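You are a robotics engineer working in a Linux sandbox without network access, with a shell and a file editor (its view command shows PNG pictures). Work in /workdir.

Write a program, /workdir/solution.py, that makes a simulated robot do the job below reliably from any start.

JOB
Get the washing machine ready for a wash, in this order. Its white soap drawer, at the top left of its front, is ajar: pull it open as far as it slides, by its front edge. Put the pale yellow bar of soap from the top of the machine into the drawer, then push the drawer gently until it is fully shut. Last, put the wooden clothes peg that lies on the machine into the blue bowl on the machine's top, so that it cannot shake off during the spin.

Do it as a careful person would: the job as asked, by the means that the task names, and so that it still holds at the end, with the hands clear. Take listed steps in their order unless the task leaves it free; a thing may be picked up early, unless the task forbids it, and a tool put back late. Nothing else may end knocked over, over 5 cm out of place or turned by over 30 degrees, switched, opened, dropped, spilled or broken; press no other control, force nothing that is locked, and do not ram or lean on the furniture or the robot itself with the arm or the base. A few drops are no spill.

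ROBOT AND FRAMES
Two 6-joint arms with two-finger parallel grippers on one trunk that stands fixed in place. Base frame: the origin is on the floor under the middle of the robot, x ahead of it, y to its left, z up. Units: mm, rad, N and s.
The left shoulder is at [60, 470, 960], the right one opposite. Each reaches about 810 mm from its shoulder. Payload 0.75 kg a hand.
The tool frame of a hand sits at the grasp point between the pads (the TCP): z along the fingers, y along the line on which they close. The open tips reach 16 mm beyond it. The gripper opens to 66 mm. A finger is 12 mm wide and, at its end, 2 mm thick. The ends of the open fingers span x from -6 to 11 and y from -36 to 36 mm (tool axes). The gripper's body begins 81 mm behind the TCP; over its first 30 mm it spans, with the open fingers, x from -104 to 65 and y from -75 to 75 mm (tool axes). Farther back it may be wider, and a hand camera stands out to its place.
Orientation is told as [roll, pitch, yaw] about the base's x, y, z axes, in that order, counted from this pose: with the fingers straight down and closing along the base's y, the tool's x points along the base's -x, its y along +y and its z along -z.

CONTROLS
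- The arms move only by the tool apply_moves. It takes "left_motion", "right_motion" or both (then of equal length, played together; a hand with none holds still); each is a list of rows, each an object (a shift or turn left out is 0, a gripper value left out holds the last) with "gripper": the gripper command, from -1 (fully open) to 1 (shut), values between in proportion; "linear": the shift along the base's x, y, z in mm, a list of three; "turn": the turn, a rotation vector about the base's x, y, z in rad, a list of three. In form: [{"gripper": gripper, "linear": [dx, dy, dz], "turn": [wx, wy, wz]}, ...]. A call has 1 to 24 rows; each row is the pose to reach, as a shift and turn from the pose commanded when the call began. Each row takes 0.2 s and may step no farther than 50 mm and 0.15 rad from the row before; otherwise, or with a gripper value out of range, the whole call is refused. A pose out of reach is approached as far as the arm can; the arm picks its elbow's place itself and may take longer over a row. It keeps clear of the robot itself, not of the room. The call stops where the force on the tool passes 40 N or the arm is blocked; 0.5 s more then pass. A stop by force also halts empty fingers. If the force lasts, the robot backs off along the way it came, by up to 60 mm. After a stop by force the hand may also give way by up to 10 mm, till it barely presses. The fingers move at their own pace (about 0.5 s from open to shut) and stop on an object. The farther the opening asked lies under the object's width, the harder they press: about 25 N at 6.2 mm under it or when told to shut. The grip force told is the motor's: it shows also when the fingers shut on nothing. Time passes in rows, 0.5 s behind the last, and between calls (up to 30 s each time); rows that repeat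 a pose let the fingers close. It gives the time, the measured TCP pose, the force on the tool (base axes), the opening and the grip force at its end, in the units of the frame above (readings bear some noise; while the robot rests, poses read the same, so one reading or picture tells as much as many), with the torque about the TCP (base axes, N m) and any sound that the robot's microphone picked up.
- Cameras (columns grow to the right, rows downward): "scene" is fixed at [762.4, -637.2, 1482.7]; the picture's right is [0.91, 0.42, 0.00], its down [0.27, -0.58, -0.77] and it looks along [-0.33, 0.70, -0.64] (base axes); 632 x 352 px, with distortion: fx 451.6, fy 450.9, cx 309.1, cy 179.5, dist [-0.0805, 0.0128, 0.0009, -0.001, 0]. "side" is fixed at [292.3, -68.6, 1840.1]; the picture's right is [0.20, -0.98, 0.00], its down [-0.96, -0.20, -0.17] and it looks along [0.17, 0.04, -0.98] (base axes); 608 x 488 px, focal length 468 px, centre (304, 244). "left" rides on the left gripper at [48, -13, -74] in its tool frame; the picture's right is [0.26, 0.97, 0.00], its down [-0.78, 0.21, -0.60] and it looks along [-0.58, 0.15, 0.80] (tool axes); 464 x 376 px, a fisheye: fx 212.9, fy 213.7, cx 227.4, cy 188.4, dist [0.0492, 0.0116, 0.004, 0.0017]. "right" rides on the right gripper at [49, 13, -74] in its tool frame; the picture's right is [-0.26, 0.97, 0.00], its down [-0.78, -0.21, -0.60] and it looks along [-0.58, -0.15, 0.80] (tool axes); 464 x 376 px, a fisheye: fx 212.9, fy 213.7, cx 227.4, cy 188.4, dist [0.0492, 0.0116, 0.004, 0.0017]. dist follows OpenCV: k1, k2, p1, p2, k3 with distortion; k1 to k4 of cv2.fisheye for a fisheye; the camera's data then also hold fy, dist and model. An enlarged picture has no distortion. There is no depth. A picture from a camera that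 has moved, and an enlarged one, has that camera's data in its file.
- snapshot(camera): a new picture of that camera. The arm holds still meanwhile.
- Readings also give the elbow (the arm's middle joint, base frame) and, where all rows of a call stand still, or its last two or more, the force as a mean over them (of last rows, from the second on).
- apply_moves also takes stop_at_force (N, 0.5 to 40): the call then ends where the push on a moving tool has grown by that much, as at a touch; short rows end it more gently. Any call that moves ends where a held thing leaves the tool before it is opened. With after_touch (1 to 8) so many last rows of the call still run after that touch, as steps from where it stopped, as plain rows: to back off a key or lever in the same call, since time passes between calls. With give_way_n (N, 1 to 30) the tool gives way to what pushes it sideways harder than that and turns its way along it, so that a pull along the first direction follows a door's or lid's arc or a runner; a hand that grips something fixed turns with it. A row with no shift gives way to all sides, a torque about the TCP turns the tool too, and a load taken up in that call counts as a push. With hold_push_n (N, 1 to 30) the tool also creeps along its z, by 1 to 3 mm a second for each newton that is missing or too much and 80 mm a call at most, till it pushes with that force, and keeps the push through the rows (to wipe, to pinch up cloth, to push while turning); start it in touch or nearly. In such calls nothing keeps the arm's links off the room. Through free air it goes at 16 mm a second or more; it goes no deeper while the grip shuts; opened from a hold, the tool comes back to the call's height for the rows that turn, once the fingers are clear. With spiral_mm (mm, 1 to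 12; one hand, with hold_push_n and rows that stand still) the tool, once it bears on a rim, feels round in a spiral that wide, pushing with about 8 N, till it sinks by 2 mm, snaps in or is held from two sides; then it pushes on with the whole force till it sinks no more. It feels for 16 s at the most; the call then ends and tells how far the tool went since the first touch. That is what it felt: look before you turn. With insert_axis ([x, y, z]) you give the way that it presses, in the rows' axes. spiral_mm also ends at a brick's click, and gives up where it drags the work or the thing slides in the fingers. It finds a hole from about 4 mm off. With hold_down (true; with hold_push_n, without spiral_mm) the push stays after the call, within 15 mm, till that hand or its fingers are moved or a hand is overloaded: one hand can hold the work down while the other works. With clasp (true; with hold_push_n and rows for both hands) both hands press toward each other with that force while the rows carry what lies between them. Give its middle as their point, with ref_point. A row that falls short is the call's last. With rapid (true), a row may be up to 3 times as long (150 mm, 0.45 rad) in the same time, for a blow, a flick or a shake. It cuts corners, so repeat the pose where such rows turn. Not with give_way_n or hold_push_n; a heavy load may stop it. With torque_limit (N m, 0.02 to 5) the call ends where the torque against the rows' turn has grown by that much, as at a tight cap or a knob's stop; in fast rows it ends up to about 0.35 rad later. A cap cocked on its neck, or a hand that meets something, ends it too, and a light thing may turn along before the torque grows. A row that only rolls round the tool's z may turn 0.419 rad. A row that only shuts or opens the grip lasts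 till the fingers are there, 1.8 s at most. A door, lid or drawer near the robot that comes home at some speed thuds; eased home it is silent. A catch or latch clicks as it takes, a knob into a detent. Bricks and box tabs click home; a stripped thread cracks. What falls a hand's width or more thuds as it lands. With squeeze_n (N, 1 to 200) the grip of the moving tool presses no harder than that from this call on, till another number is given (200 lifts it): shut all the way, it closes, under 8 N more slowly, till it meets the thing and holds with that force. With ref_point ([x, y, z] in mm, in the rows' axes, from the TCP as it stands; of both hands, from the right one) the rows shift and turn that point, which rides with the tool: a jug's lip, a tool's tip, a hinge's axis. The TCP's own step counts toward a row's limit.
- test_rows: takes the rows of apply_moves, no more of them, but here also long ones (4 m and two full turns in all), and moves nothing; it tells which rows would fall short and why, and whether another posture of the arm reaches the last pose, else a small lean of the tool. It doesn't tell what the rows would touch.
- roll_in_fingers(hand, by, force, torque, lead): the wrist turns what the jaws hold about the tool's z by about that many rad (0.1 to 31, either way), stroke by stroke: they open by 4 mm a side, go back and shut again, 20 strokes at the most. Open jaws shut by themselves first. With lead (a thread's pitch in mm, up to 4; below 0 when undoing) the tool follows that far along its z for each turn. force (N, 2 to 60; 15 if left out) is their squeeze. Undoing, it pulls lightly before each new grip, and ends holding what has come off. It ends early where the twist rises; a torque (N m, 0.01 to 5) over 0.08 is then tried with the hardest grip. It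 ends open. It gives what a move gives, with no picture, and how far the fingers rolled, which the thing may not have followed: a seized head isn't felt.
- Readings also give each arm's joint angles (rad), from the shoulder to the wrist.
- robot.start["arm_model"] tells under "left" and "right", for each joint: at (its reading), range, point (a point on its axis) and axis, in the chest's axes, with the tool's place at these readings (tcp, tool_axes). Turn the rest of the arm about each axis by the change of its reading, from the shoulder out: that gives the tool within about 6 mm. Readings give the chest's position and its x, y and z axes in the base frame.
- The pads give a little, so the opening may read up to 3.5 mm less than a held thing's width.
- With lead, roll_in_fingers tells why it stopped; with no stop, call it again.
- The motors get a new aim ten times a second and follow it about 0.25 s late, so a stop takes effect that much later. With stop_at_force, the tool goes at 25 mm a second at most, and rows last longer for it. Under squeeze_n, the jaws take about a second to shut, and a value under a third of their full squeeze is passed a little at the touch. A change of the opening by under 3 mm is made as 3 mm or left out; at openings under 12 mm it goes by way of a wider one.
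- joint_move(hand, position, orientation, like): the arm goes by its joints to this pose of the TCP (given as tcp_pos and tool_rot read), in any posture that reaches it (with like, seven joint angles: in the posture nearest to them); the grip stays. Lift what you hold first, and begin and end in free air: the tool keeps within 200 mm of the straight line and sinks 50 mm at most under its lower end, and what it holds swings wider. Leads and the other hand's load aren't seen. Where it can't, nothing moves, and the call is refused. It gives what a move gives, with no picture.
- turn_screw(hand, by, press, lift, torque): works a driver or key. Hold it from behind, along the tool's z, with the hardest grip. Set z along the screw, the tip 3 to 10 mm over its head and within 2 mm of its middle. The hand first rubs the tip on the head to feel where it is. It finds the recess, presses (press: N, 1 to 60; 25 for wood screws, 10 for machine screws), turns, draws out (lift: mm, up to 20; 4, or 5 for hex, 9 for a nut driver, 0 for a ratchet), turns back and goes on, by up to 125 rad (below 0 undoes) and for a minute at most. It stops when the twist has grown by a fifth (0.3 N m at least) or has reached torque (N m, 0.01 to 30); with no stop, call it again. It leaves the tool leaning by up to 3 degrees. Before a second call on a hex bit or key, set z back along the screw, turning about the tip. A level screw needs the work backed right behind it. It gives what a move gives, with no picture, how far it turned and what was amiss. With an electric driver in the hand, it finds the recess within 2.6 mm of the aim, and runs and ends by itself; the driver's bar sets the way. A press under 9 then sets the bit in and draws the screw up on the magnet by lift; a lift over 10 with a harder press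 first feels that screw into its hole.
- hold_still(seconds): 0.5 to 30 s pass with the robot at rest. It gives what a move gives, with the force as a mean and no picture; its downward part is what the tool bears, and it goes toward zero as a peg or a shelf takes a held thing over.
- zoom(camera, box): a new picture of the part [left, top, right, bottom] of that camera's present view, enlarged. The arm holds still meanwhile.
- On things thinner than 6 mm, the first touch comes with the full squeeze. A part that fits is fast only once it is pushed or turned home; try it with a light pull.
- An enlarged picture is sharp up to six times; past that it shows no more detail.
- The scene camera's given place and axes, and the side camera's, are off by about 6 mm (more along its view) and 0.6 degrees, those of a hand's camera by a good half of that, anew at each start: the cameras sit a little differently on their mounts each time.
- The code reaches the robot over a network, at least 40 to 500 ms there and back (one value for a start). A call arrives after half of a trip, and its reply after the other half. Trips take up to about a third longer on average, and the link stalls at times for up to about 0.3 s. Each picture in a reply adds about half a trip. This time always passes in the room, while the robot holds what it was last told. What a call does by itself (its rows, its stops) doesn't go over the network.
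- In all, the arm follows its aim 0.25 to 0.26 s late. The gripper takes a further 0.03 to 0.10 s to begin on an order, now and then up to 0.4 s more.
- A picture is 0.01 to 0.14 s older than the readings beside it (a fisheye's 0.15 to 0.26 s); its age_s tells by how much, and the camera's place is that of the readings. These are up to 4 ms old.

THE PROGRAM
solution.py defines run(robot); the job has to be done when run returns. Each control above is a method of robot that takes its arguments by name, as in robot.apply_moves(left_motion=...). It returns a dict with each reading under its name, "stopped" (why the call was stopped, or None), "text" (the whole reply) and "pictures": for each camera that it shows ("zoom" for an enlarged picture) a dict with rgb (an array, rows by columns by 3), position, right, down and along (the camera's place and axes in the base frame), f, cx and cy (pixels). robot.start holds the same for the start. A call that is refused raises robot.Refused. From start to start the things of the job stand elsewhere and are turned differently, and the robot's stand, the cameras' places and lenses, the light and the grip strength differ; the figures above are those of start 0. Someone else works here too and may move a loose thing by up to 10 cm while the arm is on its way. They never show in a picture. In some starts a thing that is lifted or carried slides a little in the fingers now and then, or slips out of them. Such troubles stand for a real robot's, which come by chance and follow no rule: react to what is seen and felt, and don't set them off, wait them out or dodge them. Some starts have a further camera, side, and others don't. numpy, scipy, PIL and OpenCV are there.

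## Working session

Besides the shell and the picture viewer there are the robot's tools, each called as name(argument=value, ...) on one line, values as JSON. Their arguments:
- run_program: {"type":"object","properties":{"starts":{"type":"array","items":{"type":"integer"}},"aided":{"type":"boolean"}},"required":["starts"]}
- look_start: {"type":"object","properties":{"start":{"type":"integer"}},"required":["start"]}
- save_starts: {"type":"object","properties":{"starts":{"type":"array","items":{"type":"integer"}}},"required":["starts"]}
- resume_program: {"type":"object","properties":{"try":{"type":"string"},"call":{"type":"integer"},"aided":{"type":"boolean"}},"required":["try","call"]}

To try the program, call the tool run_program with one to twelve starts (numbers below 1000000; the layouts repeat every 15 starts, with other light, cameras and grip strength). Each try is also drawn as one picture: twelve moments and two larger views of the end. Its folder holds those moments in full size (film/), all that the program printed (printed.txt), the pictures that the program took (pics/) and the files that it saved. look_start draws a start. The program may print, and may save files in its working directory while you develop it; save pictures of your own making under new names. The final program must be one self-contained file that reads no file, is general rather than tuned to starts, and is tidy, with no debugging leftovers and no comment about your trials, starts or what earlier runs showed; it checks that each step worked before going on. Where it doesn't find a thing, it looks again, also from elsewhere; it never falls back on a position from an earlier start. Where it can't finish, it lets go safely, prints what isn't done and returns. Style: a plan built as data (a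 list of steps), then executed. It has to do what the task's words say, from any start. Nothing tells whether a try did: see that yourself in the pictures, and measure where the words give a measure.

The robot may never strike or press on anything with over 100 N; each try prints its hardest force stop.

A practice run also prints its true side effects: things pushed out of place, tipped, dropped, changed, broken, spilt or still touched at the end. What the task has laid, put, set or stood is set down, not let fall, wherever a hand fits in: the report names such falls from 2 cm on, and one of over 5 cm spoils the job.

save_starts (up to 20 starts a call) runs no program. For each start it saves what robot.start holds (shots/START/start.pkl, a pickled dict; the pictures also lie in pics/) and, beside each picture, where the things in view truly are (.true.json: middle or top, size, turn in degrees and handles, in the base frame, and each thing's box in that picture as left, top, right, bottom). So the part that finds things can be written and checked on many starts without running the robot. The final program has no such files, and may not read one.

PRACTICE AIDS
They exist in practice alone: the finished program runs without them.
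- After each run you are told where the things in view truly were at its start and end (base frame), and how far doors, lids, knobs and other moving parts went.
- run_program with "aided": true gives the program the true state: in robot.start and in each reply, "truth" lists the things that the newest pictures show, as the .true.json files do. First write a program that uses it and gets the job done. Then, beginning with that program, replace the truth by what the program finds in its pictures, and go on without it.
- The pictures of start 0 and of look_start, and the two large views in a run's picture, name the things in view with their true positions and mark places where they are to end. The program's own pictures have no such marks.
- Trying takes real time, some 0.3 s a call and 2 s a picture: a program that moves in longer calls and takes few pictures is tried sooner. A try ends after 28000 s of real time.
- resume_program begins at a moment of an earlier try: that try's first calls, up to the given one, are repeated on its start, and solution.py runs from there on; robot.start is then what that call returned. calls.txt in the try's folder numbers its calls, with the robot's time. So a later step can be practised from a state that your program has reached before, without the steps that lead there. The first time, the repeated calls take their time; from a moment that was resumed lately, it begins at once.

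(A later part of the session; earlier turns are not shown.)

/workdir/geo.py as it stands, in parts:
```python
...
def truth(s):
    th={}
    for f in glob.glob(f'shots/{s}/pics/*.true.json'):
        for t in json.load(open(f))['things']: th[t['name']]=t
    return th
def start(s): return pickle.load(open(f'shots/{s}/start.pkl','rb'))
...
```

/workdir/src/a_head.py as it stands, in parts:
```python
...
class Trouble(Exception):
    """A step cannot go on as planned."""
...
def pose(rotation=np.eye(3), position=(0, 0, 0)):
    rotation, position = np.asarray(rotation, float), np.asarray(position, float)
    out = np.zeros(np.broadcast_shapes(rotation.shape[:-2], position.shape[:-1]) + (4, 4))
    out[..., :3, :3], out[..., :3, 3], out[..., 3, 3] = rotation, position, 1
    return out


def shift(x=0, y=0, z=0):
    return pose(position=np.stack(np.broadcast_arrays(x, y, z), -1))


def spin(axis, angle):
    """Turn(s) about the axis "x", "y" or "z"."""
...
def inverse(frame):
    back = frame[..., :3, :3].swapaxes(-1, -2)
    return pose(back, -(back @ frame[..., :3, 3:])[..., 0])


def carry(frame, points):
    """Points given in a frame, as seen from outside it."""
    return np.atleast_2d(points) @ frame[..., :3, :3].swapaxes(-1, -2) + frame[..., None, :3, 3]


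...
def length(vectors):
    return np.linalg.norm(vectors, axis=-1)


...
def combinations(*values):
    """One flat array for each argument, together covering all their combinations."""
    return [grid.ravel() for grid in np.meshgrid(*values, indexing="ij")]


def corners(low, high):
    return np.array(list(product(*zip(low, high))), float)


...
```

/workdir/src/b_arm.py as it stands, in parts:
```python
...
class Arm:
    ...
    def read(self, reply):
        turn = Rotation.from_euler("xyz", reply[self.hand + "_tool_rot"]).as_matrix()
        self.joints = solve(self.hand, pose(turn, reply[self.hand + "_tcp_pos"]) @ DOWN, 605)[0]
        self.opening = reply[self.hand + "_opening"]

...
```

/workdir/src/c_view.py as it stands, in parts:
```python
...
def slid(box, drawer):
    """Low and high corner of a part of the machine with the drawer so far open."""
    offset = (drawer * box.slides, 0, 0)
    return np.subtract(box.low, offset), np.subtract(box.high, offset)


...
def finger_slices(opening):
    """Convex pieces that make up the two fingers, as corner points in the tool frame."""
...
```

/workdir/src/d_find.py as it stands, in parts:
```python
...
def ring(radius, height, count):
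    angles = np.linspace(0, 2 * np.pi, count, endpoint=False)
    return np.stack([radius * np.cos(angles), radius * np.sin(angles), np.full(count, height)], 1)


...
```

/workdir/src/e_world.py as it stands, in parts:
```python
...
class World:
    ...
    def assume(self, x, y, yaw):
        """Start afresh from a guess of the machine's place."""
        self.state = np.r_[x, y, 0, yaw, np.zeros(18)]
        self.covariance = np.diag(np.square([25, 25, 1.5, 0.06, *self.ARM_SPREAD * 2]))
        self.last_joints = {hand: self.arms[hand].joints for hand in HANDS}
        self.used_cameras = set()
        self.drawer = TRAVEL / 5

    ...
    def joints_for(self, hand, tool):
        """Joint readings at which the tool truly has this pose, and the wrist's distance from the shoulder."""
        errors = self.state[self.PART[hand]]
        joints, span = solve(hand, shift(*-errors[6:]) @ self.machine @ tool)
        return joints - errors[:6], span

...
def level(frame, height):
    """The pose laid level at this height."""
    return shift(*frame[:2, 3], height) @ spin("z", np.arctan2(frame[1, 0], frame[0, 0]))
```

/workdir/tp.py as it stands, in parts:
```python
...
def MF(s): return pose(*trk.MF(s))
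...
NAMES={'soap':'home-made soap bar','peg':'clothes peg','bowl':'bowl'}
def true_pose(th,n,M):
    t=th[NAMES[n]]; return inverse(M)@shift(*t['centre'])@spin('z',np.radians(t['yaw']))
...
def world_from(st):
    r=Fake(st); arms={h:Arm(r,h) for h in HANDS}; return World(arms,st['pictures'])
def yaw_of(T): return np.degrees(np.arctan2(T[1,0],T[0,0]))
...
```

```bash
cd /workdir && cat xlib.py body.py; cat geo.py | head -80; cat mont.py; ls runs; cat start0/pics/000_scene.json; python3 -c "
import json;print(json.dumps(json.load(open('shots/1/pics/000_scene.true.json')),indent=0)[:2500])"
```

```text
import numpy as np, cv2, pickle, time, os, sys
from scipy.spatial.transform import Rotation as Rot
R0=np.diag([-1.,1,-1])
def rv(v): return Rot.from_rotvec(np.array(v,float)).as_matrix()
def Rz(a): return rv([0,0,a])
class X:
    def __init__(s,robot):
        s.r=robot; s.st=dict(robot.start); s.log=[]; s.n=0
        s.th={t['name']:t for t in robot.start.get('truth',[])}
        d=s.th.get('washing machine soap drawer')
        if d:
            a=np.arctan2(-d['axis'][1],-d['axis'][0]); s.a=a; s.MR=Rz(a)
            h=np.array(d['handles'][0],float); h[2]=0; s.Mt=h+s.MR@np.array([64+d['now']-40,107.5,0])
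    def m(s,p): return s.MR@np.array(p,float)+s.Mt
    def upd(s,r,what):
        s.n+=1
        s.st.update({k:v for k,v in r.items() if k!='pictures'})
        for t in r.get('truth',[]): s.th[t['name']]=t
        s.log.append((what,{k:v for k,v in s.st.items() if k not in('pictures',)},r.get('pictures',{})))
        return r
    def pose(s,h):
        return np.array(s.st[h+'_tcp_pos'],float), Rot.from_euler('xyz',s.st[h+'_tool_rot']).as_matrix()@R0
    def show(s,h,tag=''):
        st=s.st; print(s.n,tag,'t',st['t'],'p',st[h+'_tcp_pos'],'r',st[h+'_tool_rot'],'F',st[h+'_force'],'o',st[h+'_opening'],'gf',st[h+'_grasp_force'],'q',st[h+'_joint angles'],'STOP' if st['stopped'] else '',st['stopped'] or '')
    def rel(s,h,d,w=(0,0,0),g=None,step=35,rstep=.12,tag='',hold=0,**k):
        d=np.array(d,float); w=np.array(w,float)
        n=int(max(1,np.ceil(np.linalg.norm(d)/step),np.ceil(np.linalg.norm(w)/rstep)))
        i=0
        while i<n:
            m=min(24-hold,n-i)
            rows=[{'linear':list(map(float,d*(j+1)/n)),'turn':list(map(float,w*(j+1)/n))} for j in range(m)]
            rows+=[dict(rows[-1]) for _ in range(hold)]
            if g is not None:
                for r in rows: r['gripper']=float(g)
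            r=s.upd(s.r.apply_moves(**{h+'_motion':rows},**k),('move',h,d*m/n,w*m/n,g,k)); i+=m
            if r['stopped']: break
        s.show(h,tag); return r
    def to(s,h,p,R,it=1,**k):
        for _ in range(it):
            p0,Rc=s.pose(h)
            r=s.rel(h,np.array(p)-p0,Rot.from_matrix(R@Rc.T).as_rotvec(),**k)
            p0,Rc=s.pose(h); print('     err',np.round(p0-p,1),np.round(np.degrees(Rot.from_matrix(Rc@R.T).as_rotvec()),1))
        return r
    def snap(s,c): return s.upd(s.r.snapshot(camera=c),('snap',c))['pictures'][c]
    def zoom(s,c,P,mm):
        p=s.r.start['pictures'][c]; d=np.array(P)-p['position']; z=d@p['along']
        u=p['f']*(d@p['right'])/z+p['cx']; v=p['f']*(d@p['down'])/z+p['cy']; hh=p['f']*mm/z; H,W=p['rgb'].shape[:2]; hw=hh*W/H
        u=np.clip(u,hw,W-hw); v=np.clip(v,hh,H-hh)
        return s.upd(s.r.zoom(camera=c,box=[int(u-hw),int(v-hh),int(u+hw),int(v+hh)]),('zoom',c))['pictures']['zoom']
    def save(s): pickle.dump(s.log,open('log.pkl','wb'))
def servo(x,h,p,R,tol=1.5,n=5,cap=12,**k):
    show=x.show; x.show=lambda *a,**k:None
    for i in range(n):
        p0,Rc=x.pose(h); d=np.array(p)-p0; w=Rot.from_matrix(R@Rc.T).as_rotvec()
        if i and np.linalg.norm(d)<tol and np.linalg.norm(w)<.02: break
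        r=x.rel(h,d,w,**k)
        if r['stopped']: break
    x.show=show; p0,Rc=x.pose(h); x.show(h,f'servo {i} err {np.round(p0-p,1)}')
def run(robot):
    x=X(robot); x.show=lambda *a,**k:None
    def eul(R): return [float(v) for v in Rot.from_matrix(R@R0).as_euler('xyz')]
    def go(h,p,R): x.upd(robot.joint_move(hand=h,position=[float(v) for v in p],orientation=eul(R)),'jm')
    try:
        go('left',[260,400,1150],R0); go('right',[260,-400,1150],R0)
        for c in ('scene','side'): x.snap(c)
        for n,mm in (('bowl',90),('clothes peg',60),('home-made soap bar',60)):
            for c in ('scene','side'): x.zoom(c,x.th[n]['centre'],mm)
        b=np.array(x.th['bowl']['centre']); h='right'
        for dx,z,l in ((-130,930,.5),(-60,980,.3),(0,980,.2)):
            go(h,[b[0]+dx,b[1],z],Rz(.3)@Ry(-l)@R0); x.snap(h)
        b=np.array(x.th['clothes peg']['centre'])
        for dx,z,l in ((-30,930,.4),(0,900,.5)):
            go(h,[b[0]+dx,b[1],z],Rz(.6)@Ry(-l)@R0); x.snap(h)
        go('right',[260,-400,1150],R0); h='left'
        b=np.array(x.th['home-made soap bar']['centre'])
        for dx,z,l in ((-30,950,.4),(0,920,.5)):
            go(h,[b[0]+dx,b[1],z],Rz(-.6)@Ry(-l)@R0); x.snap(h)
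    finally: x.save()
import numpy as np, cv2, json, pickle, glob
from scipy.spatial.transform import Rotation as Rot
from scipy.optimize import least_squares
def loadpic(path):
    d=json.load(open(path.replace('.png','.json')))
    d={k:(np.array(v,float) if isinstance(v,list) else v) for k,v in d.items()}
    d['rgb']=cv2.imread(path)[:,:,::-1].copy()
    return d
def camR(p):
    M=np.array([p['right'],p['down'],p['along']],float).T
    u,_,vt=np.linalg.svd(M); return u@vt
def proj_c(p,Q):
    Q=np.atleast_2d(Q); fy=p.get('fy',p['f']); m=p.get('model')
    if m=='fisheye':
        r=np.hypot(Q[:,0],Q[:,1])+1e-9; t=np.arctan2(r,Q[:,2]); k=p['dist']; t2=t*t
        s=t*(1+t2*(k[0]+t2*(k[1]+t2*(k[2]+t2*k[3]))))/r
        x,y=Q[:,0]*s,Q[:,1]*s
    else:
        x,y=Q[:,0]/Q[:,2],Q[:,1]/Q[:,2]
        if m=='radial':
            k1,k2,p1,p2,k3=p['dist']; r2=x*x+y*y; g=1+r2*(k1+r2*(k2+r2*k3))
            x,y=x*g+2*p1*x*y+p2*(r2+2*x*x), y*g+p1*(r2+2*y*y)+2*p2*x*y
    return np.stack([p['f']*x+p['cx'],fy*y+p['cy']],1)
def proj(p,P,R=None,t=None):
    R=camR(p) if R is None else R; t=p['position'] if t is None else t
    return proj_c(p,(np.atleast_2d(P)-t)@R)
def ray_c(p,uv):
    uv=np.atleast_2d(uv).astype(float); fy=p.get('fy',p['f']); m=p.get('model')
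    x=(uv[:,0]-p['cx'])/p['f']; y=(uv[:,1]-p['cy'])/fy
    if m=='fisheye':
        d=np.hypot(x,y)+1e-9; t=d.copy(); k=p['dist']
        for _ in range(20):
            t2=t*t; t=d/(1+t2*(k[0]+t2*(k[1]+t2*(k[2]+t2*k[3]))))
        return np.stack([np.sin(t)*x/d,np.sin(t)*y/d,np.cos(t)],1)
    if m=='radial':
        xy=cv2.undistortPoints(np.stack([x,y],1)[:,None],np.eye(3),np.array(p['dist'],float))[:,0]; x,y=xy.T
    v=np.stack([x,y,np.ones_like(x)],1); return v/np.linalg.norm(v,axis=1,keepdims=True)
def onplane(p,uv,z):
    d=ray_c(p,uv)@camR(p).T
    return p['position']+d*((z-p['position'][2])/d[:,2])[:,None]
def rectify(p,z,x0,x1,y0,y1,s,T=None):
    xs=np.arange(x1,x0,-s); ys=np.arange(y1,y0,-s)
    X,Y=np.meshgrid(xs,ys,indexing='ij'); P=np.stack([X.ravel(),Y.ravel(),np.full(X.size,float(z))],1)
    if T is not None: P=P@T[0].T+T[1]
    uv=proj(p,P).astype(np.float32).reshape(X.shape+(2,))
    return cv2.remap(p['rgb'],uv[...,0],uv[...,1],cv2.INTER_LINEAR)
def truth(s):
    th={}
    for f in glob.glob(f'shots/{s}/pics/*.true.json'):
        for t in json.load(open(f))['things']: th[t['name']]=t
    return th
def start(s): return pickle.load(open(f'shots/{s}/start.pkl','rb'))
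def Rz(a): return Rot.from_rotvec([0,0,a]).as_matrix()
def mframe(th):
    "frame with origin under the drawer's handle when 40 open (z=0), x into the machine"
    d=th['washing machine soap drawer']; a=np.arctan2(-d['axis'][1],-d['axis'][0])
    R=Rz(a); h=np.array(d['handles'][0]); h[2]=0
    return R,h+R@np.array([d['now']-40,0,0])
def grid(im,s=2,step=20,x0=0,y0=0):
    im=cv2.resize(np.ascontiguousarray(im),None,fx=s,fy=s,interpolation=cv2.INTER_CUBIC)
    for x in range(0,im.shape[1]//s,step):
        cv2.line(im,(int((x+.5)*s),0),(int((x+.5)*s),8),(0,255,0),1)
        if x%(2*step)==0: cv2.putText(im,str(x+x0),(x*s-10,20),0,.4,(0,255,0),1)
    for y in range(0,im.shape[0]//s,step):
        cv2.line(im,(0,int((y+.5)*s)),(8,int((y+.5)*s)),(0,255,0),1)
        if y%(2*step)==0: cv2.putText(im,str(y+y0),(10,y*s+4),0,.4,(0,255,0),1)
    return im
def save(path,rgb): cv2.imwrite(path,np.ascontiguousarray(rgb[:,:,::-1]))
import cv2,numpy as np,sys
def montage(files,cols,w,h,out,labels=None):
    ims=[]
    for i,f in enumerate(files):
        im=cv2.imread(f) if isinstance(f,str) else f
        if im is None: im=np.zeros((h,w,3),np.uint8)
        s=min(w/im.shape[1],h/im.shape[0])
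        im=cv2.resize(im,None,fx=s,fy=s,interpolation=cv2.INTER_AREA if s<1 else cv2.INTER_CUBIC)
        c=np.zeros((h,w,3),np.uint8); c[:im.shape[0],:im.shape[1]]=im[:h,:w]
        if labels: cv2.putText(c,str(labels[i]),(4,16),0,0.55,(0,255,0),2)
        ims.append(c)
    while len(ims)%cols: ims.append(np.zeros((h,w,3),np.uint8))
    cv2.imwrite(out,np.vstack([np.hstack(ims[i:i+cols]) for i in range(0,len(ims),cols)]))
002_start14
004_start0
004_start14
005_start14
005_start3
006_start3
007_start14
007_start3
008_start3
009_start2
009_start5
009_start9
010_start2
{"position": [762.4, -637.2, 1482.7], "right": [0.9056, 0.4241, 0.0], "down": [0.2703, -0.5771, -0.7706], "along": [-0.3269, 0.6979, -0.6373], "f": 451.6, "cx": 309.1, "cy": 179.5, "fy": 450.9, "dist": [-0.0805, 0.0128, 0.0009, -0.001, 0], "model": "radial", "age_s": 0.042}{
"time_s": 0.0,
"things": [
{
"name": "washing machine soap drawer",
"centre": [
461.0,
44.0,
770.0
],
"handles": [
[
383.0,
-27.0,
751.0
]
],
"moves": "slides",
"axis": [
-0.71,
-0.71,
0.0
],
"now": 40.0,
"shut_open": [
0.0,
200.0
],
"box": [
273,
165,
314,
246
]
},
{
"name": "home-made soap bar",
"centre": [
580.0,
98.0,
867.0
],
"size": [
70.0,
50.0,
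35.0
],
"yaw": -37.0,
"tilt": 0,
"foot_top_z": [
850.0,
885.0
],
"box": [
349,
210,
376,
245
]
},
{
"name": "clothes peg",
"centre": [
586.0,
176.0,
855.0
],
"size": [
72.0,
12.0,
10.0
],
"yaw": 124.0,
"tilt": 0,
"foot_top_z": [
850.0,
860.0
],
"box": [
383,
208,
401,
234
]
},
{
"name": "bowl",
"centre": [
649.0,
-17.0,
877.0
],
"size": [
140.0,
140.0,
53.0
],
"yaw": 53.0,
"tilt": 0,
"foot_top_z": [
850.0,
903.0
],
"box": [
295,
235,
365,
301
]
},
{
"name": "washing machine program dial",
"centre": [
552.0,
-120.0,
776.0
],
"handles": [
[
551.0,
-121.0,
776.0
]
],
"moves": "turns",
"axis": [
0.71,
0.71,
0.0
],
"pivot": [
559.0,
-112.0,
776.0
],
"now": -0.0,
"shut_open": [
0.0,
315.0
],
"box": [
263,
257,
274,
277
]
}
]
}
```

View /workdir/start0/pics/000_scene.png

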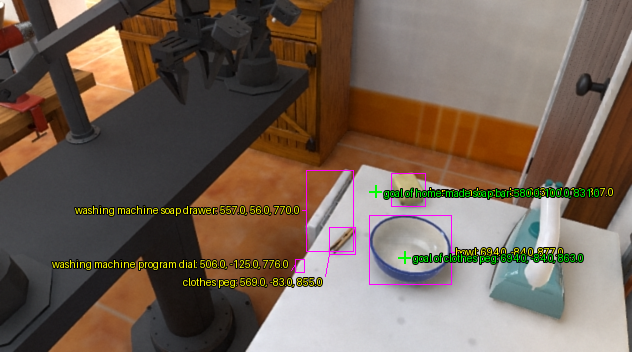

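View /workdir/start0/pics/000_side.png

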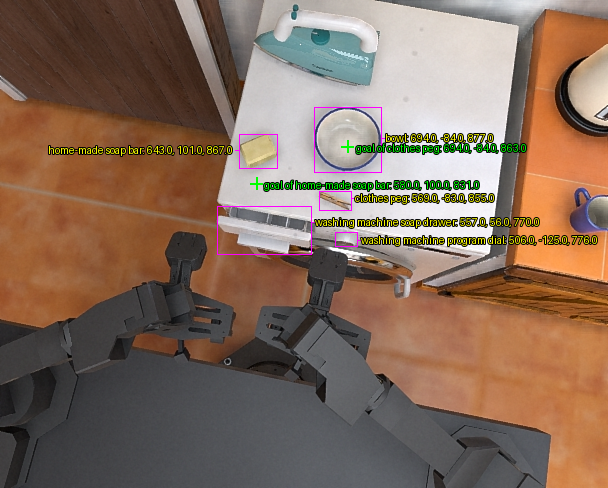

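```bash
cd /workdir && cat > lay.py <<'E'
exec(open('tp.py').read())
for s in range(15):
    M=MF(s); th=geo.truth(s); o=f'{s:2d} M {M[:2,3].round()} {yaw_of(M):3.0f} side {"side" in geo.start(s)["pictures"]:d}'
    for n in NAMES:
        T=true_pose(th,n,M); b=(M@T)[:3,3]
        o+=f' |{n} {T[0,3]:4.0f},{T[1,3]:5.0f},{yaw_of(T)%180:4.0f} L{length(b-SHOULDERS["left"]):4.0f} R{length(b-SHOULDERS["right"]):4.0f}'
    d=carry(M,[(-45,-68,818),(-193,-68,818),(-95,-68,760)])
    o+=f' |dr L{length(d-SHOULDERS["left"]).round()} R{length(d-SHOULDERS["right"]).round()}'
    print(o)
E
python3 lay.py; cat runs/008_start3/printed.txt | tail -40; cat runs/008_start3/calls.txt | head -50; python3 -c "
import pickle;s=pickle.load(open('shots/0/start.pkl','rb'));print(s['arm_model']['left']); print(s['text'][:3000] if 'text' in s else '')"
```

```text
 0 M [516. 168.]   0 side 1 |soap  127,  -66, 126 L 696 R 821 |peg   53, -250,  77 L 759 R 648 |bowl  178, -252, 145 L 846 R 747 |dr L[571. 476. 555.] R[717. 643. 703.]
 1 M [352.  94.]  45 side 1 |soap  164, -158,  98 L 646 R 776 |peg  223, -108,  79 L 612 R 840 |bowl  131, -289,   8 L 769 R 748 |dr L[568. 613. 596.] R[592. 454. 562.]
 2 M [466. 218.]   0 side 1 |soap  131, -138, 131 L 671 R 774 |peg  131, -304,  28 L 780 R 668 |bowl  112, -458, 164 L 884 R 572 |dr L[503. 410. 489.] R[731. 670. 721.]
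 3 M [466. 168.]   0 side 1 |soap  113,  -80,  23 L 652 R 767 |peg   42, -248, 174 L 717 R 603 |bowl  151, -480,   6 L 964 R 585 |dr L[536. 450. 523.] R[689. 624. 679.]
 4 M [466. 268.]   0 side 1 |soap  179, -148, 139 L 689 R 835 |peg   55, -182, 140 L 610 R 729 |bowl  121, -382,  34 L 791 R 641 |dr L[473. 372. 458.] R[774. 717. 765.]
 5 M [466. 168.]   0 side 1 |soap  163, -218,   7 L 777 R 713 |peg   55, -238,   2 L 718 R 619 |bowl   92, -432,  63 L 891 R 545 |dr L[536. 450. 523.] R[689. 624. 679.]
 6 M [466. 218.]   0 side 1 |soap   35,  -94,  34 L 569 R 745 |peg   72, -180,  19 L 653 R 705 |bowl  125, -358, 125 L 813 R 631 |dr L[503. 410. 489.] R[731. 670. 721.]
 7 M [466. 168.]   0 side 1 |soap  218,  -74, 136 L 735 R 846 |peg   43, -238,  40 L 710 R 610 |bowl  160, -448, 118 L 944 R 602 |dr L[536. 450. 523.] R[689. 624. 679.]
 8 M [466. 168.]   0 side 1 |soap   32, -148,  32 L 635 R 664 |peg   52, -314, 179 L 776 R 570 |bowl  249, -308,  43 L 900 R 738 |dr L[536. 450. 523.] R[689. 624. 679.]
 9 M [466. 118.]   0 side 1 |soap   69, -230, 174 L 757 R 602 |peg  145, -338,  50 L 889 R 614 |bowl  128, -510,   6 L1017 R 546 |dr L[572. 492. 560.] R[648. 579. 638.]
10 M [466. 168.]   0 side 1 |soap  125, -270,  23 L 786 R 653 |peg   11, -286,  96 L 729 R 555 |bowl  120, -508,  22 L 969 R 548 |dr L[536. 450. 523.] R[689. 624. 679.]
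11 M [516. 168.]   0 side 1 |soap   76, -226, 126 L 755 R 679 |peg  116, -334,   4 L 863 R 656 |bowl  169, -534,  71 L1047 R 639 |dr L[571. 476. 555.] R[717. 643. 703.]
12 M [352.  94.]  45 side 1 |soap  244, -132, 140 L 639 R 856 |peg   46, -194, 129 L 675 R 660 |bowl  123, -358,  58 L 837 R 751 |dr L[568. 613. 596.] R[592. 454. 562.]
13 M [466. 218.]   0 side 1 |soap   74, -236,  51 L 691 R 666 |peg   92, -380,  57 L 811 R 595 |bowl  257, -458,   4 L 975 R 707 |dr L[503. 410. 489.] R[731. 670. 721.]
14 M [352. 165.]  45 side 1 |soap  214,  -57, 172 L 530 R 894 |peg   94, -141, 165 L 579 R 764 |bowl  152, -298, 169 L 739 R 814 |dr L[513. 549. 539.] R[651. 515. 621.]
e4   -3   -4    0    3    3    6    3   -3   -8   -6
joint 0 
     10   10   10  -10  -10  -10  -10   10   10   10
e0   -3   -5   -4    4    5    3    6    0   -2   -1
e2    9    9    9   11   11   13   16   16   14   14
e4   -6   -6   -6   -6   -2    1   -4   -4   -4   -4
joint 3 
     10   10   10   10  -10  -10  -10  -10  -10  -10   10   10   10   10   10
e2   14   14    9    9    9    7    7    7    9    9    9    9    9    9    7
e3   -3   -6   -1   -4    6    4    4    5    8    2   -3   -6   -3   -6   -6
     err [-3.8 -2.4 -2.8] [ 0.5  0.2 -0.3]
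stopped in row 2 (left hand): the force on the tool changed by as much as was asked; the commanded pose now lies on the row's line, as far along as the tool got
q [0.65 0.88 0.68 0.   1.01 0.05] [0.654, 0.885, 0.0, 0.675, 0.003, 1.018, 0.049]
rest    0    3  -10    0    8    0
joint 1 
     10   10   10   10   10   10  -10  -10  -10  -10  -10  -10  -10  -10  -10   10   10   10   10   10   10   10   10
e1    0   -3   -1   -7  -12   -8    2   12   22   30   39   49   45   48   54   44   32   22   12    4   -2   -9  -14
e2  -27  -29  -30  -29  -15  -11  -11  -25  -20  -11  -29  -32  -34  -34  -39  -37  -37  -41  -37  -30  -25  -15  -13
e3    0   -5   -5   -5   -5   -5   -2   -3   -3   -2   -8   -5  -10  -10  -10  -10  -10  -10   -8   -5   -7   -8   -8
e4   22   18   20   17   10   12   13   18   17   10   29   27   24   24   29   22   27   29   24   20   20   12    8
joint 2 
     10   10   10   10   10  -10  -10  -10  -10  -10  -10  -10   10   10   10   10   10   10
e1   -8   -7   -7   -5   -5   -5   -7   -7   -7   -1    4    5    5    9    9   11   11   11
e2  -18   -5  -11    0   -5    5    3    0   -2  -22  -29  -31  -39  -35  -44  -31  -22  -18
e3   -8  -10   -8   -8   -5   -5   -5   -3   -3   -3   -2   -7   -2   -2   -2   -2   -2   -3
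e4   12    1    5    1    6    6   10   12   10   22   20   20   29   20   25   18   12   10
joint 4 
     10   10   10  -10  -10  -10  -10   10   10   10
e2  -20   -9  -14  -23  -14  -20  -21  -16   -9  -20
e4   21    7   13   21   17   25   20    8    3   16
joint 0 
     10   10   10  -10  -10  -10  -10   10   10   10
e0   -5   -7   -8    0    0    5    3   -6   -7   -5
e2  -27  -32  -34  -30  -18  -18  -18  -18  -20  -20
e4   19   25   28   21   16   18   16   14   14   14
joint 3 
     10   10   10   10  -10  -10  -10  -10  -10  -10   10   10   10   10   10
e2  -18  -18  -18  -18  -18  -16  -16  -16   -9   -4  -11  -13  -14  -14  -14
e3  -10  -13  -14  -15   -4   -4    1    0   -7   -4   -9  -12  -13   -9  -11
e4   11   16   18   14   14   14   14   16   12    4   12   14   14   14   12
1 2.8 s apply_moves
2 3.8 s apply_moves
3 4.6 s apply_moves
4 5.4 s apply_moves
5 6.2 s apply_moves
6 7.0 s apply_moves
7 7.7 s apply_moves
8 8.5 s apply_moves
9 9.3 s apply_moves
10 10.1 s apply_moves
11 10.9 s apply_moves
12 11.7 s apply_moves
13 12.5 s apply_moves
14 13.3 s apply_moves
15 14.1 s apply_moves
16 14.9 s apply_moves
17 15.7 s apply_moves
18 16.5 s apply_moves
19 17.3 s apply_moves
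20 18.1 s apply_moves
21 18.9 s apply_moves
22 19.7 s apply_moves
23 20.5 s apply_moves
24 21.3 s apply_moves
25 22.1 s apply_moves
26 23.0 s apply_moves
27 23.8 s apply_moves
28 24.6 s apply_moves
29 25.4 s apply_moves
30 26.2 s apply_moves
31 27.0 s apply_moves
32 27.8 s apply_moves
33 28.6 s apply_moves
34 29.4 s apply_moves
35 30.2 s apply_moves
36 31.1 s apply_moves
37 31.9 s apply_moves
38 32.7 s apply_moves
39 33.5 s apply_moves
40 34.3 s apply_moves
41 35.1 s apply_moves
42 36.0 s apply_moves
43 36.7 s apply_moves
44 37.5 s apply_moves
45 38.3 s apply_moves
46 39.1 s apply_moves
47 40.0 s apply_moves
48 40.8 s apply_moves
49 41.6 s apply_moves
50 42.4 s apply_moves
{'at': [1.04999, 0.25796, 0.0, 1.1294, -0.00052, 1.76505, 1.04929], 'range': [[-3.05433, 3.05433], [-1.81514, 1.22173], [0.0, 0.0], [0.03491, 3.10669], [-3.05433, 3.05433], [-1.8326, 2.19911], [-3.05433, 3.05433]], 'point': [[60.0, 470.0, -48.0], [60.0, 470.0, 0.0], [60.0, 470.0, 0.0], [126.7, 353.7, 274.9], [224.6, 183.1, 311.3], [273.5, 97.8, 329.6], [273.0, 98.8, 224.8]], 'axis': [[0.0, 0.0, -1.0], [0.8674, 0.4976, 0.0], [0.0, 0.0, 0.0], [0.8674, 0.4976, 0.0], [-0.4893, 0.8528, -0.1823], [0.8673, 0.4977, 0.0005], [0.005, -0.0097, 0.9999]], 'slides': [False, False, False, False, False, False, False], 'tcp': [272.6, 99.7, 129.8], 'tool_axes': [[-1.0, -0.0002, 0.0042], [-0.0002, 1.0, 0.0097], [-0.0042, 0.0097, -0.9999]]}
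t: 0.0
left_tcp_pos: [272.6, 99.7, 1089.6]
left_tool_rot: [0.011, 0.004, 0.0]
left_force: [-0.5, 0.7, -1.0]
left_torque: [0.02, 0.05, 0.0]
left_opening: 66.0
left_grasp_force: 0.1
left_joint angles: [1.051, 0.258, 0.0, 1.129, 0.0, 1.765, 1.049]
left_elbow: [127.1, 353.9, 1234.9]
right_tcp_pos: [278.2, -82.0, 1114.3]
right_tool_rot: [-0.012, 0.007, 0.001]
right_force: [-1.0, 0.3, 0.6]
right_torque: [-0.05, 0.0, -0.01]
right_opening: 66.0
right_grasp_force: 0.1
right_joint angles: [1.058, 0.368, 0.0, 0.88, 0.0, 1.908, 1.056]
right_elbow: [139.8, -328.0, 1218.9]
chest position: [0.1, -0.2, 959.9]
chest axes: [[1.0, 0.0, 0.0], [0.0, 1.0, 0.0], [0.0, 0.0, 1.0]]
```

```bash
cd /workdir && cat > src/f_plan.py <<'E'
# ---------------------------------------------------------------- planning

UP = np.array([0, 0, 1.0])
HAND_BOXES = (((-30, -75, -115), (30, 75, -81)), ((-110, -25, -150), (-30, 25, -84)),
              ((25, -33, -105), (68, 33, -66)), ((-35, -35, -230), (35, 35, -115)))
FURNITURE = (((0, -WIDTH, 0), (DEPTH, 0, TOP)), (DIAL.low, DIAL.high),
             ((-30, -1300, 0), (600, -625, 875)), ((50, -1300, 0), (600, -690, 1100)))
DRAWER_PARTS = (Box((-2, -213, 727), (16.5, -2.5, 821), 0, True), LIP,
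                Box((16.5, SOAP_BAY[1], 735), (230, -10, 812), 0, True),
                Box((16.5, -197.5, 735), (230, SOAP_BAY[0], 812), 0, True))
JOINT_LIMITS = np.array([(-3, -1.2, 0.2, -1.4, 0.3, -2.9), (3, 1.75, 2.6, 1.4, 2.1, 2.9)])
RELAY_COST = 1.5

# opening: of the fingers as they approach; gap: under their tips; roll, skew: the most that they may be off square.
Handling = namedtuple("Handling", "opening gap roll skew offset")
HANDLING = {"soap": Handling(WIDEST, 9, 0.36, 0.16, 9), "peg": Handling(34, 0, 0.2, 0.5, 14)}


def hand_pose(x, y, z, yaw=0, lean=0, roll=0):
    """The tool with its fingertips at a point. It points down, then by lean along its yaw and by roll to the left."""
    return shift(x, y, z) @ spin("z", yaw) @ spin("y", -lean) @ spin("x", roll) @ DOWN @ shift(*-TIP)


def edge_points(low, high, spacing):
    grid = np.stack(combinations(*(np.linspace(a, b, 2 + int((b - a) / spacing)) for a, b in zip(low, high))), 1)
    return grid[((grid == low) | (grid == high)).sum(1) > 1]


def thing_points(thing):
    """Points on a thing's edges, with its rounding cut off."""
    half = np.divide(thing.size, 2) - 0.3 * ROUNDING[thing.name]
    return edge_points(-half, half, 20)


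def hand_points(opening):
    fingers = np.unique(np.vstack(finger_slices(opening)), axis=0)
    return np.vstack([fingers] + [edge_points(*box, 25) for box in HAND_BOXES])


def box_distance(points, low, high):
    excess = np.maximum(low - points, points - high)
    return length(np.maximum(excess, 0)) + np.minimum(excess.max(-1), 0)


def bowl_floor(radius):
    """Height of the bowl's inside at this distance from its middle."""
    return TOP + 49 - np.sqrt(np.maximum(42 ** 2 - np.maximum(radius - 22, 0) ** 2, 0))


def bowl_distance(points, bowl):
    radius, height = length(points[..., :2] - bowl.frame[:2, 3]), points[..., 2]
    outside = length(np.maximum(np.stack([radius - BOWL_RADIUS, height - TOP - BOWL_HEIGHT], -1), 0))
    hollow = 42 - np.hypot(np.maximum(radius - 22, 0), np.maximum(TOP + 49 - height, 0))
    return np.where(hollow > 0, np.hypot(hollow, outside), np.where(outside > 0, outside, -3))


def gaps(world, points, ignore):
    """How far points are from the nearest obstacle; ignore names things, the "drawer" or the "furniture"."""
    boxes = [(inverse(world.machine), *TABLE)]
    if "furniture" not in ignore:
        boxes += [(np.eye(4), *box) for box in FURNITURE]
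    if "drawer" not in ignore:
        boxes += [(np.eye(4), *slid(part, world.drawer)) for part in DRAWER_PARTS]
    if world.iron is not None:
        boxes += [(np.eye(4), (*world.iron[0] + inset, TOP), (*world.iron[1] - inset, TOP + height))
                  for inset, height in ((0, IRON_HEIGHT / 2), (25, IRON_HEIGHT))]
    things = [thing for name, thing in world.things.items() if name not in ignore]
    boxes += [(thing.frame, -np.divide(thing.size, 2) - 4, np.divide(thing.size, 2) + 4)
              for thing in things if thing.name != "bowl"]
    flat = points.reshape(-1, 3)
    nearest = np.full(len(flat), 40.0)
    for frame, low, high in boxes:
        hull = carry(frame, corners(low, high))
        near = np.flatnonzero(((flat > hull.min(0) - 40) & (flat < hull.max(0) + 40)).all(1))
        nearest[near] = np.minimum(nearest[near], box_distance(carry(inverse(frame), flat[near]), low, high))
    for bowl in (thing for thing in things if thing.name == "bowl"):
        nearest = np.minimum(nearest, bowl_distance(flat, bowl))
    return nearest.reshape(points.shape[:-1])


def crowding(world, tools, points, ignore=(), spare=0):
    """Cost of tool poses for coming near obstacles; points far from the fingertips need more room."""
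    lever = length(points - TIP)
    wanted = np.minimum(0.2 * np.maximum(lever - abs(points[:, 1]) * (points[:, 2] > -20), 0), 12 + 0.06 * lever) + spare
    room = gaps(world, carry(tools, points), ignore)
    return (np.maximum(wanted - room, 0).max(-1) / 6) ** 2 + 3 * np.maximum(-1 - room.min(-1), 0)


def strain(world, hand, tools):
    """Cost of tool poses for stretching the arm; infinite where it cannot take them."""
    joints, span = world.joints_for(hand, tools)
    possible = ((joints > JOINT_LIMITS[0]) & (joints < JOINT_LIMITS[1])).all(-1) & (span < LONGEST - 2)
    return np.where(possible, (np.maximum(span - 555, 0) / 25) ** 2 + 0.02 * joints[..., 5] ** 2, np.inf)


def cheapest(costs, surcharge, limit=12.0):
    """Index and total cost of the best choice; surcharge(indices) is worked out only for promising ones."""
    order = np.argsort(costs)
    best, first, size = None, 0, 8
    while first < len(order) and costs[order[first]] < limit:
        chosen = order[first:first + size]
        chosen = chosen[costs[chosen] < limit]
        totals = costs[chosen] + surcharge(chosen)
        if totals.min() < limit:
            best, limit = chosen[totals.argmin()], totals.min()
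        first, size = first + size, min(2 * size, 128)
    return best, np.inf if best is None else limit


def best_sequence(world, sequences, costs, opening, ignore):
    """The hand and the sequence of tool poses that suit best."""
    points = hand_points(opening)
    totals = np.concatenate([costs + strain(world, hand, sequences).max(1) for hand in HANDS])
    best, _ = cheapest(totals, lambda chosen: crowding(world, sequences[chosen % len(costs)], points, ignore).max(1), 30)
    if best is None:
        raise Trouble("no hand can get at the drawer")
    return HANDS[best // len(costs)], sequences[best % len(costs)]


def plan_pull(world):
    """Poses that put one finger behind the drawer's front and pull it out: look, above, in, upright, end."""
    side, y, lean, tilt = combinations((-1, 1), (-46, -68, -90, -133, -176), (-0.3, -0.15, 0, 0.15, 0.3), (0.3, 0.4))
    back = PANEL.high[0] - world.drawer
    x, z = back + 10.5 - 22 * np.cos(tilt), 804 - 22 * np.sin(tilt)
    sequences = np.stack([hand_pose(*place, side * np.pi / 2, lean, -side * angle) for place, angle in (
        ((x - 15, y, z + 95), tilt), ((x, y, z + 42), tilt), ((x, y, z), tilt),
        ((back - 32, y, 803), 0.05), ((PANEL.low[0] + 9 - TRAVEL, y, 803), 0.05))], 1)
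    costs = 4 * lean ** 2 + 3 * (tilt - 0.3) + 0.3 * (y != -68)
    return best_sequence(world, sequences, costs, 44, ("drawer", "furniture"))


def plan_push(world):
    """Poses that push the drawer's front with the shut fingers: above, before it, nearly home, home."""
    y, yaw, first, last = combinations((-50, -107, -165), np.linspace(-0.9, 0.9, 7), (0.15, 0.35, 0.55), (0.55, 0.7))
    front = PANEL.low[0] - 4
    first = last + (first - last) * min(world.drawer / 120, 1)
    sequences = np.stack([hand_pose(front - away, y, z, yaw, lean) for away, z, lean in (
        (world.drawer + 18, 890, first), (world.drawer + 18, 803, first), (15, 803, last), (0, 803, last))], 1)
    costs = 0.5 * yaw ** 2 + 0.1 * (y != -107) + abs(last - first)
    return best_sequence(world, sequences, costs, 0, ("drawer",))


def grips(thing):
    """Tool poses in the frame of a thing that lies on a level place, and their costs."""
    handling = HANDLING[thing.name]
    lean, roll, offset = combinations(np.linspace(-1.05, 1.05, 15), np.linspace(-1, 1, 5 if thing.name == "soap" else 3),
                                      (-1, 0, 1))
    tools = hand_pose(offset * handling.offset, 0, 0, 0, lean, roll * handling.roll)
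    lowest = carry(tools, np.vstack(finger_slices(handling.opening)))[..., 2].min(1)
    gap = max(handling.gap, thing.size[2] - 26) * (1 - 0.5 * abs(roll))
    return shift(z=gap - lowest - thing.size[2] / 2) @ tools, 0.5 * lean ** 2 + 2 * roll ** 2 + 0.2 * offset ** 2


def soap_rests(world, soap):
    """Poses of the soap on the floor of its bay, and their costs."""
    x, side, tilt, roll = combinations((-110, -92), (-1, 1), np.linspace(-0.5, 0.5, 11), (-0.15, 0, 0.15))
    frames = shift(x, np.mean(SOAP_BAY)) @ spin("z", side * np.pi / 2) @ spin("y", tilt) @ spin("x", roll)
    lowest = carry(frames, thing_points(soap))[..., 2].min(1)
    return shift(z=TRAY_FLOOR + 1.5 - lowest) @ frames, (tilt / 0.25) ** 2 + 20 * roll ** 2


def peg_rests(world, peg):
    """Poses of the peg on the bowl's inside or just above it, and their costs."""
    places = np.vstack([np.zeros(3), ring(18, 0, 8)])
    place, yaw, tilt, lift = combinations(range(9), np.radians(np.arange(0, 360, 20)), np.linspace(-0.9, 0.9, 7), (0, 10, 20))
    frames = pose(position=places[place]) @ spin("z", yaw) @ spin("y", tilt)
    points = carry(frames, corners(-np.divide(peg.size, 2), np.divide(peg.size, 2)))
    height = (bowl_floor(length(points[..., :2])) - points[..., 2]).max(1) + lift
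    costs = ((height - TOP - 12) / 15) ** 2 + 0.15 * (place > 0) + 0.03 * lift
    return (shift(*world.things["bowl"].frame[:2, 3], height) @ frames)[costs < 6], costs[costs < 6]


def relay_rests(world, thing):
    """Free poses on the top, from where the thing can be taken anew; the second half are the first turned round."""
    x, y = combinations((45, 70, 100, 135), -np.arange(45, 400, 30))
    room = gaps(world, np.stack([x, y, np.full(x.shape, TOP + 10)], 1)[:, None] + ring(45, 0, 12), (thing.name, "furniture"))
    bowl = length(np.stack([x, y], 1) - world.things["bowl"].frame[:2, 3])
    yaw, place = combinations(np.radians(np.arange(0, 360, 22.5)), np.flatnonzero((room.min(1) > 12) & (bowl > 130)))
    return shift(x[place], y[place], TOP + thing.size[2] / 2) @ spin("z", yaw)


class Transfer:
    """Chooses how to take a thing and where to put it: at its goal, or on the top for a better grip."""

    def __init__(self, world, name, relay_cost):
        self.world, self.name, self.size = world, name, world.things[name].size
        thing = world.things[name]
        self.grips, self.grip_costs = grips(thing)
        self.holding = hand_points(thing.size[1] + 8)
        self.relays = relay_rests(world, thing)
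        self.relay_costs = np.full(len(self.relays), np.inf)
        goals = {"soap": soap_rests, "peg": peg_rests}[name](world, thing)
        self.onward = {hand: np.array([self.best_of(hand, grip, *goals)[1] for grip in self.grips]) for hand in HANDS}
        if len(self.relays):
            clear = crowding(world, shift(100, -WIDTH / 2, TOP + self.size[2] / 2) @ self.grips, self.holding,
                             tuple(world.things))
            there = {hand: clear + strain(world, hand, self.relays[:, None] @ self.grips) for hand in HANDS}
            for _ in range(2):
                costs = np.min([(there[hand] + self.grip_costs + self.onward[hand]).min(1) for hand in HANDS], 0)
                self.relay_costs = relay_cost + np.minimum(costs, np.roll(costs, len(costs) // 2))
                for hand in HANDS:
                    self.onward[hand] = np.minimum(self.onward[hand], (there[hand] + self.relay_costs[:, None]).min(0))

    def best_of(self, hand, grip, rests, costs):
        tools = rests @ grip
        best, cost = cheapest(costs + strain(self.world, hand, tools),
                              lambda chosen: crowding(self.world, tools[chosen], self.holding, (self.name,)))
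        return None if best is None else rests[best], cost

    def best_rest(self, hand, grip):
        """Where to put the thing as it is held, and whether that is its goal."""
        goals = {"soap": soap_rests, "peg": peg_rests}[self.name](self.world, self.world.things[self.name])
        (goal, goal_cost), (relay, relay_cost) = (self.best_of(hand, grip, *rests)
                                                  for rests in (goals, (self.relays, self.relay_costs)))
        return (goal, True) if goal_cost <= relay_cost else (relay, False)

    def best_pick(self):
        """The hand, the turn about the thing's upright axis and the grip with which to take it."""
        world, handling = self.world, HANDLING[self.name]
        flip, skew, grip = combinations((0, np.pi), np.linspace(-1, 1, 5), range(len(self.grips)))
        turns = spin("z", flip + skew * handling.skew)
        tools = world.things[self.name].frame @ turns @ self.grips[grip]
        costs = np.concatenate([0.8 * skew ** 2 + (self.grip_costs + self.onward[hand])[grip] + strain(world, hand, tools)
                                for hand in HANDS])
        approach, points = shift(z=np.array([0, -25, -60])), hand_points(handling.opening)
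        best, self.cost = cheapest(costs, lambda chosen: crowding(
            world, tools[chosen % len(tools), None] @ approach, points, (self.name,)).max(1), 25)
        if best is None:
            raise Trouble(f"no hand can take the {self.name} where it lies")
        return HANDS[best // len(tools)], turns[best % len(tools)], self.grips[grip[best % len(tools)]]


E
cat > t3.py <<'E'
exec(open('tp.py').read())
def true_world(s):
    st=geo.start(s); M=MF(s); th=geo.truth(s); w=world_from(st); w.assume(M[0,3],M[1,3],np.radians(yaw_of(M)))
    for n in NAMES: 
        T=true_pose(th,n,M); w.things[n]=Thing(n,level(T,TOP+SIZES[n][0][2]/2),SIZES[n][0])
    w.iron=np.array([(300,-450),(420,-100.)])
    return w
def ang(G):
    R=(G@inverse(DOWN))[:3,:3]; y,l,r=Rotation.from_matrix(R).as_euler('ZYX'); return f'y{y:.2f} l{-l:.2f} r{r:.2f}'
def chain(w,n):
    o=''
    for k in range(4):
        t=time.time(); T=Transfer(w,n,RELAY_COST)
        try: h,turn,G=T.best_pick()
        except Trouble as e: return o+str(e)
        tool=w.things[n].frame@turn@G
        rest,goal=T.best_rest(h,G)
        o+=f'\n      {n} {h} cost {T.cost:.1f} G {ang(G)} off {carry(G,TIP)[0]} skew {(yaw_of(turn)+90)%180-90:.0f} span {w.joints_for(h,tool)[1]:.0f}'
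        if rest is None: return o+' NO REST'
        o+=f' -> {"goal" if goal else "relay"} {rest[:3,3]} tilt {np.degrees(np.arccos(rest[2,2])):.0f} tool {ang(rest@G)} span {w.joints_for(h,rest@G)[1]:.0f} crowd {crowding(w,rest@G,T.holding,(n,)):.1f} {time.time()-t:.0f}s'
        w.things[n]=w.things[n]._replace(frame=rest)
        if goal: return o
    return o
if __name__=='__main__':
  for s in range(int(sys.argv[1]),int(sys.argv[2])):
    w=true_world(s); h,S=plan_pull(w); o=f'{s} pull {h} y {carry(S[2],TIP)[0,1]:.0f} {ang(S[2])} span {w.joints_for(h,S)[1].round()} cr {crowding(w,S,hand_points(44),("drawer","furniture")).max():.1f}'
    w.drawer=200; o+=chain(w,'soap')
    h,S=plan_push(w); o+=f'\n   push {h} y {carry(S[2],TIP)[0,1]:.0f} {ang(S[1])} -> {ang(S[3])} span {w.joints_for(h,S)[1].round()} cr {crowding(w,S,hand_points(0),("drawer",))}'
    w.drawer=0; del w.things['soap']; o+=chain(w,'peg'); print(o,flush=True)
E
(OMP_NUM_THREADS=1 python3 t3.py 0 4 > o1.txt 2>&1 & OMP_NUM_THREADS=1 python3 t3.py 4 8 > o2.txt 2>&1; wait); cat o1.txt o2.txt
```

```text
0 pull left y -68 y-1.57 l-0.00 r0.30 span [526. 525. 520. 543. 455.] cr 0.0
      soap left cost 3.2 G y0.00 l0.75 r0.00 off [ 0.   0.  -5.2] skew 0 span 562 -> relay [ 45.  -45.  867.5] tilt 0 tool y-0.79 l0.75 r-0.00 span 472 crowd 0.0 2s
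      soap left cost 1.4 G y0.00 l0.30 r0.00 off [ 9.   0.  -7.1] skew 0 span 570 -> goal [-110.   -68.3  762.5] tilt 11 tool y-1.57 l0.10 r0.00 span 500 crowd 0.1 2s
   push left y -107 y-0.00 l0.55 r0.00 -> y-0.00 l0.55 r0.00 span [443. 428. 524. 533.] cr [0. 0. 0. 0.]
      peg right cost 5.7 G y0.00 l0.75 r0.00 off [-14.    0.   -1.7] skew 0 span 530 -> goal [ 165.3 -264.2  887.3] tilt 0 tool y0.70 l0.75 r-0.00 span 575 crowd 1.2 1s
1 pull right y -68 y1.57 l-0.00 r-0.30 span [528. 531. 525. 557. 426.] cr 0.0
      soap left cost 2.2 G y0.00 l0.45 r0.00 off [ 0.   0.  -6.4] skew 0 span 557 -> relay [ 70.  -45.  867.5] tilt 0 tool y-1.57 l0.45 r0.00 span 438 crowd 0.0 3s
      soap left cost 0.6 G y0.00 l-0.00 r0.00 off [ 0.   0.  -8.5] skew 0 span 534 -> goal [-92.  -68.3 756.2] tilt 0 tool y-1.57 l-0.00 r0.00 span 565 crowd 0.4 3s
   push right y -107 y-0.00 l0.35 r0.00 -> y-0.00 l0.55 r0.00 span [349. 326. 483. 498.] cr [0. 0. 0. 0.]
      peg left cost 6.9 G y0.00 l0.30 r0.00 off [ 0.   0.  -3.6] skew 0 span 558 -> relay [100. -45. 855.] tilt 0 tool y-2.75 l0.30 r0.00 span 513 crowd 0.0 1s
      peg right cost 5.9 G y0.00 l0.75 r0.00 off [-14.    0.   -1.7] skew 0 span 568 -> goal [ 113.2 -288.5  887.2] tilt 0 tool y0.00 l0.75 r0.00 span 575 crowd 1.2 1s
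2 pull left y -68 y-1.57 l-0.00 r0.30 span [459. 455. 449. 473. 386.] cr 0.0
      soap left cost 2.1 G y0.00 l0.60 r0.00 off [ 0.   0.  -5.7] skew 0 span 555 -> relay [ 45.  -45.  867.5] tilt 0 tool y-0.39 l0.60 r-0.00 span 432 crowd 0.0 2s
      soap left cost 0.4 G y0.00 l-0.00 r0.00 off [ 0.   0.  -8.5] skew 0 span 556 -> goal [-110.   -68.3  756.2] tilt 0 tool y-1.57 l-0.00 r0.00 span 439 crowd 0.4 2s
   push left y -107 y-0.00 l0.35 r0.00 -> y-0.00 l0.55 r0.00 span [400. 379. 454. 463.] cr [0. 0. 0. 0.]
      peg right cost 1.1 G y0.00 l0.45 r0.00 off [-14.    0.   -2.9] skew 0 span 563 -> goal [ 112.  -458.5  874. ] tilt 17 tool y0.35 l0.15 r0.00 span 539 crowd 0.0 1s
3 pull left y -68 y-1.57 l-0.00 r0.30 span [495. 492. 487. 509. 429.] cr 0.0
      soap left cost 3.2 G y-0.00 l0.60 r-0.18 off [ 0.   0.  -2.8] skew 0 span 564 -> relay [ 45.  -45.  867.5] tilt 0 tool y-0.39 l0.60 r-0.18 span 454 crowd 0.0 3s
      soap left cost 0.9 G y0.00 l0.15 r0.00 off [ 0.   0.  -7.8] skew 0 span 554 -> goal [-110.   -68.3  762.5] tilt 11 tool y-1.57 l-0.05 r0.00 span 485 crowd 0.2 2s
   push left y -107 y-0.00 l0.35 r0.00 -> y-0.00 l0.55 r0.00 span [445. 427. 494. 503.] cr [0. 0. 0. 0.]
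      peg right cost 0.5 G y0.00 l-0.30 r0.00 off [ 0.   0.  -3.6] skew 0 span 559 -> goal [ 151.  -479.5  864.6] tilt 0 tool y2.44 l-0.30 r0.00 span 554 crowd 0.2 1s
4 pull left y -68 y-1.57 l-0.00 r0.30 span [425. 421. 415. 440. 346.] cr 0.0
      soap left cost 2.2 G y0.00 l0.75 r0.00 off [ 0.   0.  -5.2] skew 0 span 544 -> relay [ 70.  -45.  867.5] tilt 0 tool y-0.79 l0.75 r-0.00 span 406 crowd 0.0 2s
      soap left cost 0.4 G y0.00 l-0.00 r0.00 off [ 0.   0.  -8.5] skew 0 span 552 -> goal [-110.   -68.3  756.2] tilt 0 tool y-1.57 l-0.00 r0.00 span 404 crowd 0.4 2s
   push left y -107 y-0.00 l0.35 r0.00 -> y-0.00 l0.55 r0.00 span [355. 332. 415. 425.] cr [0. 0. 0. 0.]
      peg left cost 3.1 G y0.00 l0.60 r0.00 off [-14.    0.   -2.2] skew 0 span 473 -> relay [  45. -255.  855.] tilt 0 tool y-1.57 l0.60 r0.00 span 560 crowd 0.0 1s
      peg right cost 2.6 G y0.00 l0.45 r0.00 off [-14.    0.   -2.9] skew -29 span 567 -> goal [ 139.  -381.5  875.4] tilt 0 tool y0.70 l0.45 r0.00 span 558 crowd 0.2 1s
5 pull left y -68 y-1.57 l-0.00 r0.30 span [495. 492. 487. 509. 429.] cr 0.0
      soap right cost 4.3 G y0.00 l0.75 r0.18 off [-9.   0.  -2.8] skew 0 span 561 -> relay [ 45.  -75.  867.5] tilt 0 tool y0.79 l0.75 r0.18 span 570 crowd 0.0 2s
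      soap left cost 1.4 G y0.00 l-0.00 r0.18 off [ 0.   0.  -4.4] skew 0 span 561 -> goal [-110.   -68.3  759.5] tilt 9 tool y-1.57 l-0.00 r0.03 span 473 crowd 0.3 2s
   push left y -107 y-0.00 l0.35 r0.00 -> y-0.00 l0.55 r0.00 span [445. 427. 494. 503.] cr [0. 0. 0. 0.]
      peg right cost 0.7 G y0.00 l-0.30 r0.00 off [ 0.   0.  -3.6] skew 0 span 567 -> goal [  92.  -431.5  864.6] tilt 0 tool y2.09 l-0.30 r0.00 span 545 crowd 0.2 1s
6 pull left y -176 y-1.57 l-0.00 r0.30 span [540. 538. 533. 553. 481.] cr 0.1
      soap left cost 0.9 G y0.00 l-0.00 r0.00 off [ 0.   0.  -8.5] skew 0 span 572 -> goal [-110.   -68.3  756.2] tilt 0 tool y-1.57 l-0.00 r0.00 span 439 crowd 0.4 2s
   push left y -107 y-0.00 l0.35 r0.00 -> y-0.00 l0.55 r0.00 span [400. 379. 454. 463.] cr [0. 0. 0. 0.]
      peg right cost 1.3 G y0.00 l0.75 r0.00 off [-14.    0.   -1.7] skew 0 span 565 -> goal [ 125.  -357.5  874. ] tilt 17 tool y0.70 l0.45 r0.00 span 534 crowd 0.0 1s
7 pull left y -68 y-1.57 l-0.00 r0.30 span [495. 492. 487. 509. 429.] cr 0.0
      soap left cost 3.9 G y0.00 l0.90 r0.00 off [-9.   0.  -4.7] skew 0 span 560 -> relay [ 45.  -45.  867.5] tilt 0 tool y-1.18 l0.90 r0.00 span 428 crowd 0.0 3s
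      soap left cost 0.9 G y0.00 l0.15 r0.00 off [ 0.   0.  -7.8] skew 0 span 556 -> goal [-110.   -68.3  762.5] tilt 11 tool y-1.57 l-0.05 r0.00 span 485 crowd 0.2 3s
   push left y -107 y-0.00 l0.35 r0.00 -> y-0.00 l0.55 r0.00 span [445. 427. 494. 503.] cr [0. 0. 0. 0.]
      peg right cost 0.5 G y0.00 l0.30 r0.00 off [14.   0.  -3.6] skew 0 span 564 -> goal [ 160.  -448.5  864.6] tilt 0 tool y0.35 l0.30 r0.00 span 561 crowd 0.0 1s
```

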